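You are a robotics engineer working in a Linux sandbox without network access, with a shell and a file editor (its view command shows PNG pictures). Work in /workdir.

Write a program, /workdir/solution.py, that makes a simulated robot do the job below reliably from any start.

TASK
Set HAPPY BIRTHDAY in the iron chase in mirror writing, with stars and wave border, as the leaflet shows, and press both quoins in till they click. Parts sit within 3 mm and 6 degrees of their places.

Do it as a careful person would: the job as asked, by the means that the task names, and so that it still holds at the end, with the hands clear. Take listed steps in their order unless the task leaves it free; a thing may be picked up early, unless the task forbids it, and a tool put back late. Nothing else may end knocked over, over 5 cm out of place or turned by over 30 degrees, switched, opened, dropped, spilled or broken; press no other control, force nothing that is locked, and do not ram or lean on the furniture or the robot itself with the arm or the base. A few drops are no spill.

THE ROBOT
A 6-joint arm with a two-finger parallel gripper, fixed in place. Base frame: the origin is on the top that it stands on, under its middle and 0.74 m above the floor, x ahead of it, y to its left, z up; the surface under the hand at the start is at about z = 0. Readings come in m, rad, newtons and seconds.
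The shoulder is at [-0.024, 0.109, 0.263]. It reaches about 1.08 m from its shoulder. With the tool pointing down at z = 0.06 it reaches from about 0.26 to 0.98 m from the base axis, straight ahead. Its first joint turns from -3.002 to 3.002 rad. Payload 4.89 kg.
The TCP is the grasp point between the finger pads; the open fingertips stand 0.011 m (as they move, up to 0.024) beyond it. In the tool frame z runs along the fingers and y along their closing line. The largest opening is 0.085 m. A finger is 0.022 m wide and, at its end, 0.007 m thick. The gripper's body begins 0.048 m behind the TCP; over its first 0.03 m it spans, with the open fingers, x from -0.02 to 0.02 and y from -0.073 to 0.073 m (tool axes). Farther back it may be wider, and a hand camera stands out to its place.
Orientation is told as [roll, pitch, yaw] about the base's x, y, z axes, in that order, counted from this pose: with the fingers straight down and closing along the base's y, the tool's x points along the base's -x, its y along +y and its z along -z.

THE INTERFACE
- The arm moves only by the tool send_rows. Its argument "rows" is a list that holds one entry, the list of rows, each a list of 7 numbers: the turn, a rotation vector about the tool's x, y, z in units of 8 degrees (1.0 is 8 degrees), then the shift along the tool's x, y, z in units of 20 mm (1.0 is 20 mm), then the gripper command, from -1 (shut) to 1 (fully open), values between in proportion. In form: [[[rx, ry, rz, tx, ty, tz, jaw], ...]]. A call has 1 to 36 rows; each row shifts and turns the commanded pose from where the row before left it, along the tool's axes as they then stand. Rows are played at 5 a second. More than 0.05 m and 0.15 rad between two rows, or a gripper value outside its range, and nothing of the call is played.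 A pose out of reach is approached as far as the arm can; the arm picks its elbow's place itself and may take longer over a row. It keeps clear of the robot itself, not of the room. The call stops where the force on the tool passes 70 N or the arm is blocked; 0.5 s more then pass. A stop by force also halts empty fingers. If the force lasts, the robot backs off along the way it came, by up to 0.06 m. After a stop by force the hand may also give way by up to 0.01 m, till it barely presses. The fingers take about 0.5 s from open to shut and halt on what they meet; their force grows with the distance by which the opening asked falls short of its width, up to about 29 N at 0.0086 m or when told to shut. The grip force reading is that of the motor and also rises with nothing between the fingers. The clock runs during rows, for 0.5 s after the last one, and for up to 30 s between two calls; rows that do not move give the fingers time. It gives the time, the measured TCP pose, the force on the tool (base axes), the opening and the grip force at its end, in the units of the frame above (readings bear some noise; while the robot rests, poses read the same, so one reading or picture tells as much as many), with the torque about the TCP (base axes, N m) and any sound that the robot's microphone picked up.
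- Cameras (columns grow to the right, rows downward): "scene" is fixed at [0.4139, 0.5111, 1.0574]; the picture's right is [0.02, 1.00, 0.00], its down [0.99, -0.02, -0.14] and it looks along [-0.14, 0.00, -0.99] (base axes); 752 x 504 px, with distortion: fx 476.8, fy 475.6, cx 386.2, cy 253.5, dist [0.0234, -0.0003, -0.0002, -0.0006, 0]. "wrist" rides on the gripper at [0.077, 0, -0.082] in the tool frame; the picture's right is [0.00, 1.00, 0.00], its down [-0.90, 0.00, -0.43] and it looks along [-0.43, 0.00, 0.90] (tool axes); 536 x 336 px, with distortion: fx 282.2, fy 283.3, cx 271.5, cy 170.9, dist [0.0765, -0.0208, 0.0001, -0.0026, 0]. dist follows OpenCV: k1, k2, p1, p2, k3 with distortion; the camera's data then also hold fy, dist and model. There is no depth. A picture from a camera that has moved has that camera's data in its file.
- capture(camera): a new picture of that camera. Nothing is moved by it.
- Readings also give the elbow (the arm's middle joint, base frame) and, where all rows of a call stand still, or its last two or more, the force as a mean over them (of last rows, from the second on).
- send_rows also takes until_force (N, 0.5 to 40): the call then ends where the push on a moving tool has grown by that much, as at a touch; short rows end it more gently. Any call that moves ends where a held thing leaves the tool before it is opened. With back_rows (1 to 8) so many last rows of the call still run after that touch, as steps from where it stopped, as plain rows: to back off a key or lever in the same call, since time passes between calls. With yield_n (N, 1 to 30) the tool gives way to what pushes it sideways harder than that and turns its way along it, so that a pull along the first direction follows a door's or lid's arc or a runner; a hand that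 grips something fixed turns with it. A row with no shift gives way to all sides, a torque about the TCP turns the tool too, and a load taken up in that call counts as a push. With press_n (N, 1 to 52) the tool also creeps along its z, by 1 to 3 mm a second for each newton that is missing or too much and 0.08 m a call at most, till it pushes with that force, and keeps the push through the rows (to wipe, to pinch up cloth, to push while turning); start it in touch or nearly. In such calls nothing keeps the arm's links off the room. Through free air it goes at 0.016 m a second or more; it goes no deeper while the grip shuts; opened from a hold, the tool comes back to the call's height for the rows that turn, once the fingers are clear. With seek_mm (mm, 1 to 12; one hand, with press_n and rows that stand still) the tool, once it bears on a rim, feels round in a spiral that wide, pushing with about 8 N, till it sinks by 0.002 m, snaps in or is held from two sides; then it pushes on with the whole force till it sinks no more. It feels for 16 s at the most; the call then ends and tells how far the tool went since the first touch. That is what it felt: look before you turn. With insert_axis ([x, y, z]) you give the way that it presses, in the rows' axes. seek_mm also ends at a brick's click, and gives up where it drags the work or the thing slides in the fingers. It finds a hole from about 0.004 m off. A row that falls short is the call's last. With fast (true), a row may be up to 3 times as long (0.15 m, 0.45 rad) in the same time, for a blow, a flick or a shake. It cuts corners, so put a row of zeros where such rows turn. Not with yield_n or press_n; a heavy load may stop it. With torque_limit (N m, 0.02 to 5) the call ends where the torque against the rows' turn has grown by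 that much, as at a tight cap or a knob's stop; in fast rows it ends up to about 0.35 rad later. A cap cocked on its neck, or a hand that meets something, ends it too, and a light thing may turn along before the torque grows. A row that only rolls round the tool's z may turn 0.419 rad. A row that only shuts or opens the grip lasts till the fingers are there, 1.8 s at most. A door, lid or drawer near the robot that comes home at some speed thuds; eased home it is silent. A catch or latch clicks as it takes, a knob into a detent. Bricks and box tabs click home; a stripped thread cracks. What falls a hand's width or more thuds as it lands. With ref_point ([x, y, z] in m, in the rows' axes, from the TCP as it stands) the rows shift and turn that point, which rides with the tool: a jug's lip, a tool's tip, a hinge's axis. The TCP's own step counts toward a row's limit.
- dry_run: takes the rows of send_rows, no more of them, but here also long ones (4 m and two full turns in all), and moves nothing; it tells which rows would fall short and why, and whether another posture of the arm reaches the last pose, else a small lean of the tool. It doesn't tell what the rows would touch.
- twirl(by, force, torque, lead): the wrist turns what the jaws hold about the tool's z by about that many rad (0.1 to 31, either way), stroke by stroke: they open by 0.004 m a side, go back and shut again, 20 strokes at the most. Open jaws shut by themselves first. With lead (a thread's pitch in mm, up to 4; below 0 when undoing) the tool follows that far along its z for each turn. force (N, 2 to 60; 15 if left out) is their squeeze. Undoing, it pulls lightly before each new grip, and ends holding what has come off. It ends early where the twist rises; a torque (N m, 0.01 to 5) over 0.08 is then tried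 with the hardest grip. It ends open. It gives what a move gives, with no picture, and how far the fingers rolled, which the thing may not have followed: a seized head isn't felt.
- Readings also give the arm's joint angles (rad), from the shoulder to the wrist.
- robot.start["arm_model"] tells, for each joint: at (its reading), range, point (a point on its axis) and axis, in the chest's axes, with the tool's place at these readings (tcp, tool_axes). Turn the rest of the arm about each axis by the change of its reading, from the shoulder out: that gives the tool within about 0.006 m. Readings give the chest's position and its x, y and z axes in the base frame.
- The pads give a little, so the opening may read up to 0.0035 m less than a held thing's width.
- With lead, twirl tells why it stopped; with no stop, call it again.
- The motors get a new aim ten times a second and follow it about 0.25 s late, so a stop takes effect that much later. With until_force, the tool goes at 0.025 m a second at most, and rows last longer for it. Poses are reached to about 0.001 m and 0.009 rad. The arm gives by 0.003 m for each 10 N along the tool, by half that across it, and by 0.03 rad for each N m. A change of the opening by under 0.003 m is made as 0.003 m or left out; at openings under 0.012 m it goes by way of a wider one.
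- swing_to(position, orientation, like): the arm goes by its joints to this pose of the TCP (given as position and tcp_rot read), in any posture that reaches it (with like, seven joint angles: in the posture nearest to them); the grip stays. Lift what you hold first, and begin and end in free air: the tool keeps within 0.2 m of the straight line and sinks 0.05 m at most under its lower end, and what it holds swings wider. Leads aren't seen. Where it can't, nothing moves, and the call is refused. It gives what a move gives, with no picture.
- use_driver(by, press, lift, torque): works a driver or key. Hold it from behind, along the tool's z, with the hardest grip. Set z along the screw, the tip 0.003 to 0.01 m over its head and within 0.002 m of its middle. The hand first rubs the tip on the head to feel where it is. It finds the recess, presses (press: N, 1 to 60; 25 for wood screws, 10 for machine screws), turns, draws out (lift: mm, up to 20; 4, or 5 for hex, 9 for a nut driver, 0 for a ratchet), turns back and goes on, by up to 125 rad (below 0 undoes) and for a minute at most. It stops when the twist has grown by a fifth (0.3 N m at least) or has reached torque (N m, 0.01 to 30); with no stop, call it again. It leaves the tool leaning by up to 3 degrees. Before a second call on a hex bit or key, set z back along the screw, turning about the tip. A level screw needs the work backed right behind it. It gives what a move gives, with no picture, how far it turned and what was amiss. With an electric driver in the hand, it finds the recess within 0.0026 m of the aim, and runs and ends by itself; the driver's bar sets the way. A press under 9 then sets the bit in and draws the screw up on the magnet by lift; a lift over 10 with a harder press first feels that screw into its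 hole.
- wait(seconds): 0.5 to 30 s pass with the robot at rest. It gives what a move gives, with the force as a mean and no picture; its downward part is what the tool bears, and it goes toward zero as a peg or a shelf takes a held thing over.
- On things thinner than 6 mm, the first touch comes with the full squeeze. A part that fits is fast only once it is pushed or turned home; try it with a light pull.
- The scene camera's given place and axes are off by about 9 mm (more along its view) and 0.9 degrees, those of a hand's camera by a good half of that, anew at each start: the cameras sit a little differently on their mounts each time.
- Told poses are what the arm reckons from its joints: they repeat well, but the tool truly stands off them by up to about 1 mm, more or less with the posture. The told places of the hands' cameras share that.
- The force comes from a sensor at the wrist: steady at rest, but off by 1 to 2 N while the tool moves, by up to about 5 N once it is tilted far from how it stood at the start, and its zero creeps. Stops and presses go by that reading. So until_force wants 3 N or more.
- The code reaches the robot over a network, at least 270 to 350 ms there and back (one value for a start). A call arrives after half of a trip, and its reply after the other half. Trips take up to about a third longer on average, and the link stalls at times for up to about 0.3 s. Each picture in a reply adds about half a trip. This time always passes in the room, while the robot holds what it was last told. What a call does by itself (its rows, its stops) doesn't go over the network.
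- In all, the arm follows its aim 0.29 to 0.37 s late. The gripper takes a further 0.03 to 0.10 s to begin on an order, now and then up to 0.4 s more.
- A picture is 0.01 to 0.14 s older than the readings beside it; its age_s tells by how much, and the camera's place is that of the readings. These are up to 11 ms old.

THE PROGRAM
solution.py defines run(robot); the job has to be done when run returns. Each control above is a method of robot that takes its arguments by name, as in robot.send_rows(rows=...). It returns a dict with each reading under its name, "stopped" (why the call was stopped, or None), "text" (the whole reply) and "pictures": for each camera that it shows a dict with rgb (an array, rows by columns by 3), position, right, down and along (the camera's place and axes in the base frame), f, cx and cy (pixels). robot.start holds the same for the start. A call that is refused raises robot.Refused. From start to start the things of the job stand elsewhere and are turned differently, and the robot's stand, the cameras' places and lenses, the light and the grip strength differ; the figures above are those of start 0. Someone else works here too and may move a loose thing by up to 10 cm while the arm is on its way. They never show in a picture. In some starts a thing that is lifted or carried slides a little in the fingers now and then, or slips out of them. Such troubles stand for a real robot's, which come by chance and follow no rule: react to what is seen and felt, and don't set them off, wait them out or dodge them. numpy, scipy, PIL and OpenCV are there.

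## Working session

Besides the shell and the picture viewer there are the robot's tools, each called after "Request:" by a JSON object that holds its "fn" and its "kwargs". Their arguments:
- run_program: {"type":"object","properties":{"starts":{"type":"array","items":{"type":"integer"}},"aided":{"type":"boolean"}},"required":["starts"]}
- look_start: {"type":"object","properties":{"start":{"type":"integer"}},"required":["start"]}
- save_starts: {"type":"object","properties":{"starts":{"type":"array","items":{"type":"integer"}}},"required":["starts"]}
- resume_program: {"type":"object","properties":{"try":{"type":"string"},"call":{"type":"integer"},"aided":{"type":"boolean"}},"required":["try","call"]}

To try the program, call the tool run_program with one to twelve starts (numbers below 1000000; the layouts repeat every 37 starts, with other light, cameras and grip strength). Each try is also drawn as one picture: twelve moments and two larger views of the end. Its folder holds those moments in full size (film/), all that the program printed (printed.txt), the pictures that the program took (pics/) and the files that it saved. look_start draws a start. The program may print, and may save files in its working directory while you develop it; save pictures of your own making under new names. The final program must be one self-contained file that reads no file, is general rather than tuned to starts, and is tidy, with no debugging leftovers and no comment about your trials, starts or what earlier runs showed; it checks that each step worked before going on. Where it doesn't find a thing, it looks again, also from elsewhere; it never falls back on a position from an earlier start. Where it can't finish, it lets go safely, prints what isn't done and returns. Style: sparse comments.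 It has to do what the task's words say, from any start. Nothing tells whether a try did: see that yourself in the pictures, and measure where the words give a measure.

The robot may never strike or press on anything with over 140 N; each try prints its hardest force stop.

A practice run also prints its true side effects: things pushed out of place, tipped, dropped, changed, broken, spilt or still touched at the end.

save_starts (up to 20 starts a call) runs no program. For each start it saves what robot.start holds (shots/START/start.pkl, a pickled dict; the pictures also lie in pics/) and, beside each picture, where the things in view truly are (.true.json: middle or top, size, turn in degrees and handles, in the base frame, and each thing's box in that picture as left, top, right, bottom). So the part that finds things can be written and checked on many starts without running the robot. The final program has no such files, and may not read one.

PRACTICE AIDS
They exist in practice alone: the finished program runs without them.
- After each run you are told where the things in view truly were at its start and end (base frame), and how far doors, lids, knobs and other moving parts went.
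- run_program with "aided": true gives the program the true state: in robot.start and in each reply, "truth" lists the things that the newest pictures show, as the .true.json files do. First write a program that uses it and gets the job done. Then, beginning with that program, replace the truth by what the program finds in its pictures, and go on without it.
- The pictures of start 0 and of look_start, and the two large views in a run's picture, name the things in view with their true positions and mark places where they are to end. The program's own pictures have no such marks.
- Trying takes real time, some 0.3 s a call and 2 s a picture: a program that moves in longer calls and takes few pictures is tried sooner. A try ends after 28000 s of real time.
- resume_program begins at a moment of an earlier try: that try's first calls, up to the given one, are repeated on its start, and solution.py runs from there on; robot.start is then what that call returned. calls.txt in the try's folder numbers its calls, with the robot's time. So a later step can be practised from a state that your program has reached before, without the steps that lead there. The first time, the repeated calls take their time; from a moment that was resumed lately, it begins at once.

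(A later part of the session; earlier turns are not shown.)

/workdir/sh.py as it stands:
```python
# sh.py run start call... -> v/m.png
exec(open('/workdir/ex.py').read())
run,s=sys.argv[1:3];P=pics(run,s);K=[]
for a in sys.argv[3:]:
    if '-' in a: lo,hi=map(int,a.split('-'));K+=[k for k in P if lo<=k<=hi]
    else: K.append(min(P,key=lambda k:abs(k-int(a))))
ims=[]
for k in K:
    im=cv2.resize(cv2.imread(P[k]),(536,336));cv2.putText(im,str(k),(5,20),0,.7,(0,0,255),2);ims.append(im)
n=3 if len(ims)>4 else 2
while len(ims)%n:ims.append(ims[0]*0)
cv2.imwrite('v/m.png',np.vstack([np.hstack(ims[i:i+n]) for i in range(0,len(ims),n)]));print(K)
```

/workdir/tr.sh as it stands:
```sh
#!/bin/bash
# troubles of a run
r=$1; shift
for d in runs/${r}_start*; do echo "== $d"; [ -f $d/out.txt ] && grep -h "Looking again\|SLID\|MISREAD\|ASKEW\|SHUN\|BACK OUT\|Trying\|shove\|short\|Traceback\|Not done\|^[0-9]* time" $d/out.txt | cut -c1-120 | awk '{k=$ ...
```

Request:
{"fn": "run_program", "kwargs": {"starts": [2,15,9,27,22,18], "aided": true}}

```text
start 2: the program ran to its end; ended at 1686 s after 598 calls; force stops 0; side effects: none; picture: runs/020_start2/film.png
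truly, at the start (base frame, m): iron chase middle [0.151, -0.51, 0.019], turned 68.0 degrees; star block middle [0.237, -0.126, 0.017], turned 175.0 degrees; letter h block middle [0.334, -0.363, 0.021], turned 148.0 degrees; letter a block middle [0.186, -0.691, 0.021], turned 5.0 degrees; letter p block middle [0.277, -0.179, 0.021], turned -147.0 degrees; letter p block middle [0.24, -0.345, 0.021], turned -93.0 degrees; letter y block middle [0.287, -0.878, 0.021], turned 162.0 degrees; star block middle [0.368, -0.834, 0.021], turned 62.0 degrees; letter b block middle [0.318, -0.656, 0.021], turned 102.0 degrees; letter i block middle [0.251, -0.244, 0.021], turned -132.0 degrees; letter r block middle [0.218, -0.861, 0.021], turned 128.0 degrees; letter t block middle [0.125, -0.349, 0.021], turned -90.0 degrees; letter h block middle [0.144, -0.666, 0.021], turned 35.0 degrees; letter d block middle [0.087, -0.291, 0.009], turned -62.0 degrees; letter a block middle [0.175, -0.789, 0.021], turned -87.0 degrees; letter y block middle [0.336, -0.152, 0.021], turned -159.0 degrees
truly, at the end (base frame, m): iron chase middle [0.151, -0.51, 0.019], turned 68.0 degrees; star block middle [0.091, -0.538, 0.029], turned 68.0 degrees; letter h block middle [0.159, -0.507, 0.029], turned 68.0 degrees; letter a block middle [0.12, -0.465, 0.029], turned 68.0 degrees; letter p block middle [0.106, -0.5, 0.029], turned 68.0 degrees; letter p block middle [0.113, -0.482, 0.029], turned 68.0 degrees; letter y block middle [0.099, -0.518, 0.029], turned 68.0 degrees; star block middle [0.134, -0.43, 0.029], turned 68.0 degrees; letter b block middle [0.183, -0.447, 0.029], turned 68.0 degrees; letter i block middle [0.178, -0.461, 0.029], turned -112.0 degrees; letter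 r block middle [0.172, -0.476, 0.029], turned 68.0 degrees; letter t block middle [0.165, -0.492, 0.029], turned 68.0 degrees; letter h block middle [0.127, -0.449, 0.029], turned 68.0 degrees; letter d block middle [0.153, -0.524, 0.029], turned 68.0 degrees; letter a block middle [0.146, -0.54, 0.029], turned 68.0 degrees; letter y block middle [0.139, -0.558, 0.029], turned 68.0 degrees
2 troubles; 597 The forme is set, and both quoins have clicked. 597 time 1685.4 cpu 341 calls 597 pictures 158

start 15: the program ran to its end; ended at 2274 s after 723 calls; force stops 0; side effects: none; picture: runs/020_start15/film.png
truly, at the start (base frame, m): iron chase middle [0.528, -0.305, 0.019], turned -125.0 degrees; star block middle [0.42, -0.058, 0.021], turned -39.0 degrees; letter h block middle [0.51, -0.108, 0.021], turned 54.0 degrees; letter a block middle [0.696, -0.517, 0.021], turned 40.0 degrees; letter p block middle [0.276, -0.362, 0.012], turned -38.0 degrees; letter p block middle [0.449, -0.12, 0.021], turned 97.0 degrees; letter y block middle [0.853, -0.31, 0.01], turned 4.0 degrees; star block middle [0.837, -0.515, 0.011], turned 114.0 degrees; letter b block middle [0.732, -0.364, 0.021], turned 71.0 degrees; letter i block middle [0.205, -0.093, 0.021], turned -68.0 degrees; letter r block middle [0.764, -0.458, 0.021], turned 13.0 degrees; letter t block middle [0.328, -0.25, 0.017], turned -39.0 degrees; letter h block middle [0.602, -0.424, 0.021], turned -45.0 degrees; letter d block middle [0.345, -0.047, 0.021], turned -73.0 degrees; letter a block middle [0.759, -0.572, 0.017], turned -90.0 degrees; letter y block middle [0.448, 0.042, 0.021], turned -31.0 degrees
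truly, at the end (base frame, m): iron chase middle [0.528, -0.305, 0.019], turned -125.0 degrees; star block middle [0.526, -0.387, 0.029], turned -125.0 degrees; letter h block middle [0.52, -0.306, 0.029], turned -125.0 degrees; letter a block middle [0.548, -0.356, 0.029], turned -125.0 degrees; letter p block middle [0.559, -0.341, 0.029], turned -125.0 degrees; letter p block middle [0.57, -0.325, 0.029], turned -125.0 degrees; letter y block middle [0.552, -0.261, 0.029], turned -125.0 degrees; star block middle [0.593, -0.292, 0.029], turned -125.0 degrees; letter b block middle [0.482, -0.358, 0.029], turned -125.0 degrees; letter i block middle [0.491, -0.346, 0.029], turned -125.0 degrees; letter r block middle [0.5, -0.334, 0.029], turned -125.0 degrees; letter t block middle [0.51, -0.319, 0.029], turned -125.0 degrees; letter h block middle [0.538, -0.371, 0.029], turned -125.0 degrees; letter d block middle [0.53, -0.292, 0.029], turned -125.0 degrees; letter a block middle [0.54, -0.277, 0.029], turned -126.0 degrees; letter y block middle [0.581, -0.309, 0.029], turned -125.0 degrees
10 troubles; 723 Not done: the quoin of line 2 is not pressed in. 723 time 2272.9 cpu 620 calls 723 pictures 225

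start 9: the program ran to its end; ended at 1326 s after 506 calls; force stops 0; side effects: none; picture: runs/020_start9/film.png
truly, at the start (base frame, m): iron chase middle [0.166, 0.555, 0.019], turned 45.0 degrees; star block middle [-0.154, 0.518, 0.011], turned 147.0 degrees; letter h block middle [-0.063, 0.476, 0.021], turned -96.0 degrees; letter a block middle [0.366, 0.658, 0.021], turned -165.0 degrees; letter p block middle [0.243, 0.41, 0.012], turned -152.0 degrees; letter p block middle [0.061, 0.471, 0.021], turned 99.0 degrees; letter y block middle [0.261, 0.904, 0.021], turned 6.0 degrees; star block middle [0.388, 0.882, 0.011], turned -162.0 degrees; letter b block middle [0.253, 0.734, 0.021], turned 129.0 degrees; letter i block middle [0.283, 0.45, 0.012], turned 104.0 degrees; letter r block middle [0.368, 0.775, 0.021], turned -135.0 degrees; letter t block middle [0.015, 0.371, 0.021], turned -163.0 degrees; letter h block middle [0.312, 0.624, 0.021], turned -21.0 degrees; letter d block middle [0.067, 0.278, 0.016], turned 61.0 degrees; letter a block middle [0.361, 0.577, 0.017], turned -105.0 degrees; wave border middle [0.049, 0.67, 0.021], turned -126.0 degrees
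truly, at the end (base frame, m): iron chase middle [0.166, 0.556, 0.019], turned 45.0 degrees; star block middle [0.182, 0.635, 0.029], turned 45.0 degrees; letter h block middle [0.175, 0.555, 0.029], turned 45.0 degrees; letter a block middle [0.15, 0.53, 0.029], turned 45.0 degrees; letter p block middle [0.129, 0.582, 0.029], turned 45.0 degrees; letter p block middle [0.142, 0.596, 0.029], turned 45.0 degrees; letter y block middle [0.136, 0.517, 0.029], turned 45.0 degrees; star block middle [0.1, 0.554, 0.029], turned 45.0 degrees; letter b block middle [0.22, 0.601, 0.029], turned 45.0 degrees; letter i block middle [0.21, 0.59, 0.029], turned 45.0 degrees; letter r block middle [0.199, 0.579, 0.029], turned 45.0 degrees; letter t block middle [0.187, 0.567, 0.029], turned 45.0 degrees; letter h block middle [0.168, 0.622, 0.029], turned 45.0 degrees; letter d block middle [0.162, 0.543, 0.029], turned 45.0 degrees; letter a block middle [0.155, 0.609, 0.029], turned 45.0 degrees; letter y block middle [0.115, 0.568, 0.029], turned 45.0 degrees
1 troubles; 506 The forme is set, and both quoins have clicked. 506 time 1325.4 cpu 282 calls 506 pictures 130

start 27: the program ran to its end; ended at 1160 s after 466 calls; force stops 0; side effects: none; picture: runs/020_start27/film.png
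truly, at the start (base frame, m): iron chase middle [0.275, -0.51, 0.019], turned -90.0 degrees; star block middle [0.372, -0.245, 0.021], turned -41.0 degrees; letter h block middle [0.419, -0.353, 0.021], turned 122.0 degrees; letter a block middle [0.235, -0.714, 0.021], turned -124.0 degrees; letter p block middle [0.294, -0.155, 0.021], turned -117.0 degrees; letter p block middle [0.298, -0.33, 0.021], turned -50.0 degrees; letter y block middle [0.391, -0.859, 0.021], turned -76.0 degrees; star block middle [0.249, -0.839, 0.021], turned -40.0 degrees; letter b block middle [0.39, -0.628, 0.021], turned 103.0 degrees; letter i block middle [0.201, -0.178, 0.021], turned 3.0 degrees; letter r block middle [0.351, -0.811, 0.021], turned -90.0 degrees; letter t block middle [0.17, -0.267, 0.021], turned 158.0 degrees; letter h block middle [0.153, -0.663, 0.017], turned -81.0 degrees; letter d block middle [0.285, -0.204, 0.021], turned -50.0 degrees; letter a block middle [0.241, -0.661, 0.021], turned -153.0 degrees; letter y block middle [0.466, -0.232, 0.017], turned -86.0 degrees
truly, at the end (base frame, m): iron chase middle [0.275, -0.51, 0.019], turned -90.0 degrees; star block middle [0.32, -0.578, 0.029], turned -90.0 degrees; letter h block middle [0.269, -0.516, 0.029], turned -90.0 degrees; letter a block middle [0.269, -0.481, 0.029], turned -90.0 degrees; letter p block middle [0.321, -0.503, 0.029], turned -90.0 degrees; letter p block middle [0.321, -0.522, 0.029], turned -90.0 degrees; letter y block middle [0.321, -0.483, 0.029], turned -90.0 degrees; star block middle [0.321, -0.462, 0.029], turned -90.0 degrees; letter b block middle [0.269, -0.581, 0.029], turned -90.0 degrees; letter i block middle [0.269, -0.566, 0.029], turned -90.0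 degrees; letter r block middle [0.268, -0.55, 0.029], turned -90.0 degrees; letter t block middle [0.269, -0.533, 0.029], turned -90.0 degrees; letter h block middle [0.321, -0.558, 0.029], turned -90.0 degrees; letter d block middle [0.269, -0.498, 0.029], turned -90.0 degrees; letter a block middle [0.321, -0.54, 0.029], turned -90.0 degrees; letter y block middle [0.269, -0.462, 0.029], turned -90.0 degrees
0 troubles; 466 The forme is set, and both quoins have clicked. 466 time 1159.4 cpu 204 calls 466 pictures 113

start 22: the program ran to its end; ended at 1228 s after 461 calls; force stops 0; side effects: none; picture: runs/020_start22/film.png
truly, at the start (base frame, m): iron chase middle [0.275, -0.56, 0.019], turned -90.0 degrees; star block middle [0.406, -0.253, 0.021], turned -127.0 degrees; letter h block middle [0.345, -0.409, 0.021], turned -17.0 degrees; letter a block middle [0.243, -0.71, 0.021], turned 5.0 degrees; letter p block middle [0.331, -0.2, 0.021], turned 27.0 degrees; letter p block middle [0.405, -0.364, 0.021], turned 133.0 degrees; letter y block middle [0.298, -0.908, 0.021], turned -134.0 degrees; star block middle [0.462, -0.814, 0.019], turned 125.0 degrees; letter b block middle [0.423, -0.751, 0.021], turned 30.0 degrees; letter i block middle [0.09, -0.523, 0.012], turned 6.0 degrees; letter r block middle [0.414, -0.903, 0.021], turned 96.0 degrees; letter t block middle [0.282, -0.214, 0.021], turned -172.0 degrees; letter h block middle [0.202, -0.73, 0.021], turned -170.0 degrees; letter d block middle [0.178, -0.371, 0.021], turned 0.0 degrees; letter a block middle [0.154, -0.715, 0.017], turned -53.0 degrees; letter y block middle [0.464, -0.304, 0.018], turned -114.0 degrees
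truly, at the end (base frame, m): iron chase middle [0.275, -0.56, 0.019], turned -90.0 degrees; star block middle [0.321, -0.628, 0.029], turned -90.0 degrees; letter h block middle [0.321, -0.608, 0.029], turned -90.0 degrees; letter a block middle [0.321, -0.59, 0.029], turned -90.0 degrees; letter p block middle [0.321, -0.553, 0.029], turned -90.0 degrees; letter p block middle [0.321, -0.572, 0.029], turned -90.0 degrees; letter y block middle [0.269, -0.512, 0.029], turned -90.0 degrees; star block middle [0.321, -0.512, 0.029], turned -90.0 degrees; letter b block middle [0.269, -0.63, 0.029], turned -90.0 degrees; letter i block middle [0.269, -0.616, 0.029], turned 90.0 degrees; letter r block middle [0.269, -0.6, 0.029], turned -90.0 degrees; letter t block middle [0.269, -0.582, 0.029], turned -90.0 degrees; letter h block middle [0.269, -0.566, 0.029], turned -90.0 degrees; letter d block middle [0.269, -0.548, 0.029], turned -90.0 degrees; letter a block middle [0.269, -0.531, 0.029], turned -90.0 degrees; letter y block middle [0.321, -0.533, 0.029], turned -90.0 degrees
0 troubles; 461 The forme is set, and both quoins have clicked. 461 time 1227.4 cpu 214 calls 461 pictures 116

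start 18: the program ran to its end; ended at 1153 s after 461 calls; force stops 0; side effects: none; picture: runs/020_start18/film.png
truly, at the start (base frame, m): iron chase middle [0.186, -0.545, 0.017], turned -84.0 degrees; star block middle [0.419, -0.313, 0.021], turned 87.0 degrees; letter h block middle [0.447, -0.49, 0.021], turned 145.0 degrees; letter a block middle [0.146, -0.714, 0.012], turned 22.0 degrees; letter p block middle [0.27, -0.195, 0.021], turned 167.0 degrees; letter p block middle [0.347, -0.39, 0.021], turned -25.0 degrees; letter y block middle [0.332, -0.832, 0.021], turned 78.0 degrees; star block middle [0.37, -0.884, 0.021], turned 81.0 degrees; letter b block middle [0.402, -0.674, 0.021], turned 72.0 degrees; letter i block middle [0.251, -0.338, 0.021], turned 168.0 degrees; letter r block middle [0.427, -0.814, 0.021], turned 118.0 degrees; letter t block middle [0.157, -0.354, 0.018], turned -121.0 degrees; letter h block middle [0.233, -0.912, 0.021], turned 89.0 degrees; letter a block middle [0.216, -0.863, 0.021], turned 147.0 degrees; letter y block middle [0.416, -0.215, 0.021], turned -56.0 degrees; wave border middle [0.405, -0.56, 0.021], turned -90.0 degrees
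truly, at the end (base frame, m): iron chase middle [0.185, -0.546, 0.017], turned -84.0 degrees; star block middle [0.237, -0.609, 0.029], turned -84.0 degrees; letter h block middle [0.235, -0.589, 0.029], turned -84.0 degrees; letter a block middle [0.233, -0.571, 0.029], turned -84.0 degrees; letter p block middle [0.229, -0.534, 0.028], turned -84.0 degrees; letter p block middle [0.231, -0.553, 0.029], turned -84.0 degrees; letter y block middle [0.227, -0.514, 0.028], turned -84.0 degrees; star block middle [0.225, -0.493, 0.028], turned -84.0 degrees; letter b block middle [0.185, -0.616, 0.027], turned -84.0 degrees; letter i block middle [0.184, -0.602, 0.027], turned 96.0 degrees; letter r block middle [0.182, -0.586, 0.027], turned -84.0 degrees; letter t block middle [0.181, -0.569, 0.027], turned -84.0 degrees; letter h block middle [0.179, -0.552, 0.027], turned -84.0 degrees; letter d block middle [0.177, -0.534, 0.027], turned -84.0 degrees; letter a block middle [0.175, -0.517, 0.027], turned -84.0 degrees; letter y block middle [0.173, -0.498, 0.027], turned -84.0 degrees
0 troubles; 461 The forme is set, and both quoins have clicked. 461 time 1152.6 cpu 207 calls 461 pictures 115
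```

```bash
cd /workdir; ./tr.sh 020 | cut -c1-220; grep -v -E " part <" runs/020_start15/out.txt | tail -75 | cut -c1-190
```

```text
== runs/020_start15
20,20 | Trying another viewpoint: no free path
148 | Looking again: 'P' is not where it was
412 | SLID
497,506,515,524,533,571,607,644,681 | Looking again: 'wave' cannot be taken where it lies
723 | Not done: 'wave' is not set in line 3.
723 | Not done: 'quoin' is not set in line 1.
723 | Not done: 'quoin' is not set in line 2.
723 | Not done: the quoin of line 1 is not pressed in.
723 | Not done: the quoin of line 2 is not pressed in.
723 | time 2272.9 cpu 620 calls 723 pictures 225
== runs/020_start18
296 | shift <D e0.88 L0.98 v1 sure flat > [   0.    0. 1000.] [-304.5 -247.6    7. ] lean 0.77 0.77 to [   0.    0. 1000.]
461 | time 1152.6 cpu 207 calls 461 pictures 115
== runs/020_start2
10,10,10,10,10,10,10,10,10 | Trying another viewpoint: no free path
239 | Looking again: stopped in row 4: the held thing left the tool; the commanded pose is now the measured one
482 | shove <quoin e0.70 v5 sure flat [0.69, 0.61, 0.51, 0.5]> [1000.    0.   -0.] [-177.3  140.3   13.5]
529 | SLID
529 | Looking again: row 1 steps farther than a row can; nothing moved
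529 | trouble 1495.00 Traceback (most recent call last):
586 | short [ 3.7 -9.9  6.3  1.  -1.9  2.8]
594 | short [ 1.3 -2.9  0.6  1.3 -0.5  3.1]
597 | time 1685.4 cpu 341 calls 597 pictures 158
== runs/020_start22
461 | time 1227.4 cpu 214 calls 461 pictures 116
== runs/020_start27
410 | SLID
466 | time 1159.4 cpu 204 calls 466 pictures 113
== runs/020_start9
443 | Looking again: stopped in row 4: the held thing left the tool; the commanded pose is now the measured one
497 | short [ 1.   4.   0.7  0.1 -1.4  2.8]
506 | time 1325.4 cpu 282 calls 506 pictures 130
425 chase [ 61.9  67.7 117.8] [-0.   0.   1.6  0.4 -0.3  0. ]
426 brink False [-3.9  0.7 13.9] bias 0.3m
430 sink 4 True [-5.2  0.6  9.6] [0.4, 0.3, 1.3]
431 sink 8 True [-5.2  0.5  9.4] [0.1, 0.7, 1.1]
432 seek stopped in row 3: it sank and bears agai [-4.3  0.5  0. ]
434 slide True [0.5 0.4 1.1] [-2.8, 0.7, 0.8]
437 seated D True <D e0.83 L0.94 v1 > [-29.1  -1.3  -9.4  -0.2   0.3  -0.6] [ 54.5  68.  110.5]
437 shift <A e0.55 L0.88 v3 sure > [-256.9 -273.4  927. ] [380.8 -78.9  12.3] lean 0.94 0.87 to [   0.    0. 1000.] [-150.   30.   16.] 
439 confirm A True <A e0.81 L0.97 v1 > [-4.8 -8.  25.   1.4  0.8  0.7]
441 grip 17.7m 18.0m [-2.9  0.7  1.7 -0.6  0.5  0.3]
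444 inspect True <A e0.64 L0.94 v1 > [ 0.2 69.2 -0.3  0.8  0.2 -1. ]
450 staged <A e0.84 L0.98 v1 sure flat > [  -0.    0. 1000.] [ 0.7 -0.  -1.6  0.  -0.3  1.2]
452 confirm A True <A e0.76 L0.97 v1 flat > [ 0.  -0.  -5.7  0.4  0.3  0. ]
454 grip 34.0m 34.0m [ 0.6  3.5 -3.2  0.2 -0.1 -0.2]
457 inspect True <A e0.58 L0.91 v1 > [  0.1 -20.4  -0.2  -1.9  -0.1   2.2]
457 chase [ 60.4  70.8 117.8] [-0.   0.   0.5  0.1  0.2  0. ]
458 brink False [-5.1  0.3 14.5] bias 0.4m
459 sink 4 True [-5.2 -0.   9.2] [1.0, -0.2, 0.2]
460 sink 8 False [-4.8  0.  -0.1] [1.1, 0.3, 3.5]
462 slide True [0.7 0.  1.8] [-2.4, 0.1, 0.6]
465 seated A True <A e0.80 L0.98 v1 > [-31.8  -4.9   0.3  -0.5   0.1   0.1] [50.1 52.7 98.5]
465 shift <Y e0.54 L0.84 v3 sure flat > [1000.    0.    0.] [  59.6 -239.     5.5] lean 0.87 0.50 to [   0.    0. 1000.] [-150.   -0.   16.] 
467 confirm Y True <Y e0.58 L0.86 v1 flat > [12.   0.  -0.  -0.  -0.9  0.4]
469 grip 34.0m 34.0m [-0.5  1.6 -0.9 -0.2  0.1 -0.4]
472 inspect True <Y e0.71 L0.98 v1 > [ 0.2  8.6 -0.3 -2.7  0.   1.9]
478 staged <Y e0.86 L0.98 v1 sure flat > [  -0.    0. 1000.] [-0.  -1.8 -0.   0.1  0.4  1.5]
480 confirm Y True <Y e0.79 L0.97 v1 flat > [ 0.  -0.  -0.2 -0.6 -0.3 -0. ]
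482 grip 34.0m 34.0m [-0.1  1.5  0.7 -0.6 -0.1 -0.3]
485 inspect True <Y e0.64 L0.90 v1 > [ 0.1 -3.9 -0.1 -1.   1.   0.4]
485 chase [ 64.9  56.9 115.3] [-0.   0.   0.7  0.3  0.5  0. ]
486 brink False [-4.7 -0.4 14.7] bias 0.1m
490 sink 4 True [-4.2  0.2 10. ] [0.9, -0.1, 1.4]
491 sink 8 True [-4.2  0.1  9.8] [1.0, -0.1, 1.8]
492 seek stopped in row 3: it sank and bears agai [-3.1 -0.1  0.2]
494 slide True [ 0.6 -0.   1.8] [-2.8, 0.6, 0.9]
497 seated Y True <Y e0.86 L0.98 v1 > [-28.9  -0.7 -11.7  -0.9   0.1  -0.5] [ 50.3  70.8 107.7]
497 Looking again: 'wave' cannot be taken where it lies
497 trouble 1477.30 
506 Looking again: 'wave' cannot be taken where it lies
506 trouble 1522.90 
515 Looking again: 'wave' cannot be taken where it lies
515 trouble 1578.80 
524 Looking again: 'wave' cannot be taken where it lies
524 trouble 1633.80 
533 Looking again: 'wave' cannot be taken where it lies
533 trouble 1683.20 
571 Looking again: 'wave' cannot be taken where it lies
571 trouble 1787.30 
607 Looking again: 'wave' cannot be taken where it lies
607 trouble 1897.80 
644 Looking again: 'wave' cannot be taken where it lies
644 trouble 2009.70 
681 Looking again: 'wave' cannot be taken where it lies
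681 trouble 2121.50 
723 final * <* e0.72 L0.97 v1 > [28.2  0.6  5.8 -0.4  0.6  0.1]
723 final H <H e0.87 L0.97 v1 > [-10.4  -0.9  -3.1  -0.8   0.2   0.7]
723 final A <A e0.81 L0.97 v1 > [-8.2 -0.5  3.8 -0.7  0.3  0.8]
723 final P <P e0.91 L0.97 v1 > [-9.5  0.2  4.6 -0.5  0.2  0.3]
723 final P <P e0.79 L0.97 v1 > [13.4  0.4  0.8 -0.7  0.5  0.4]
723 final Y <Y e0.86 L0.98 v1 > [17.5 -0.  -7.5 -1.   0.3  0.3]
723 final * <* e0.62 L0.98 v1 > [-18.7  -0.4  -5.7  -1.1   0.2   0.3]
723 final B <B e0.81 L0.91 v1 > [ 6.4 -0.4  0.  -0.4  0.5  0.2]
723 final I <I e0.95 L0.98 v1 > [88.7 -0.3 23.7  0.   1.1 -0.3]
723 final R <R e0.85 L0.97 v1 > [33.5 -1.1  8.5 -0.3  1.   0.9]
723 final T <T e0.95 L0.98 v1 > [110.8  -0.3  14.4  -0.    1.4   0.1]
723 final H <H e0.89 L0.96 v1 > [140.3  -0.8   5.9  -0.1   1.7   0.8]
723 final D <D e0.86 L0.96 v1 > [115.4   0.1  -7.8  -0.1   1.7   0.3]
723 final A <A e0.78 L0.97 v1 > [ 3.1  0.7  1.2 -0.1  0.6  0.5]
723 final Y <Y e0.89 L0.98 v1 > [40.2  0.2 -6.4 -0.9  0.6 -0.3]
723 Not done: 'wave' is not set in line 3.
723 Not done: 'quoin' is not set in line 1.
723 Not done: 'quoin' is not set in line 2.
723 Not done: the quoin of line 1 is not pressed in.
723 Not done: the quoin of line 2 is not pressed in.
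723 time 2272.9 cpu 620 calls 723 pictures 225
```

```bash
cd /workdir; export OMP_NUM_THREADS=1; grep -E "part <(wave|quoin)" runs/020_start15/out.txt | head -8 | cut -c1-170; grep -E "wave" runs/018_start15/out.txt | grep -v " part <"| cut -c1-200 | head; sed -n '/^525/,/^531/p' runs/020_start2/out.txt | grep -v " part <" | cut -c1-200 | head -20; python3 sh.py 020 15 498-506
```

```text
70 part <wave e0.82 L0.96 v4 sure flat > [-62.  128.7  16. ] [   0.   -0. 1000.]
70 part <quoin e0.61 v3 sure flat [0.7, 0.61, 0.42, 0.34]> [140.4 105.9  13.5] [1000.    0.    0.]
70 part <quoin e0.65 v5 sure flat [0.73, 0.64, 0.53, 0.45]> [-182.   133.5   13.5] [1000.   -0.    0.]
157 part <wave e0.82 L0.92 v4 sure flat > [-62.4 128.2  16. ] [   0.   -0. 1000.]
157 part <quoin e0.61 v3 sure flat [0.7, 0.61, 0.42, 0.34]> [140.4 105.9  13.5] [1000.    0.    0.]
157 part <quoin e0.65 v5 sure flat [0.73, 0.64, 0.53, 0.45]> [-182.2  133.1   13.5] [1000.   -0.    0.]
506 part <quoin e0.61 v3 sure flat [0.7, 0.61, 0.42, 0.34]> [140.1 106.4  13.5] [1000.    0.    0.]
506 part <quoin e0.65 v5 sure flat [0.73, 0.64, 0.53, 0.45]> [-181.9  133.    13.5] [1000.   -0.    0.]
471 shift <wave e0.74 L0.94 v3 sure flat > [   0.   -0. 1000.] [-62.6 128.7  16. ] lean 0.34 0.34 to [   0.    0. 1000.] [  60. -240.    7.] 
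476 confirm wave True <wave e0.78 L0.96 v1 flat > [ 0.  -0.   0.6 -1.6 -0.6 -0. ]
481 inspect True <wave e0.80 L0.91 v1 > [-0.3 -0.2  0.2 -1.   0.5 -0.1]
487 staged <wave e0.74 L0.94 v1 sure flat > [  -0.    0. 1000.] [ 0.7 -2.   0.5  0.3 -0.6  0.2]
489 confirm wave True <wave e0.67 L0.95 v1 flat > [-0.   0.  -0.2 -0.   0.  -0. ]
494 inspect True <wave e0.68 L0.96 v1 > [-0.   2.3  3.1  1.  -0.8  0.3]
507 seated wave True <wave e0.70 L0.97 v1 > [-12.6   4.1   3.8   0.8   0.3   0.4] [ 75.8  95.4 145.5]
708 closely wave [True] <wave e0.77 L0.98 v1 > [77.7  5.3 -1.1  0.5  0.9 -0.2]
708 final wave <wave e0.77 L0.98 v1 > [77.7  5.3 -1.1  0.5  0.9 -0.2]
[500, 502, 504, 506]
```

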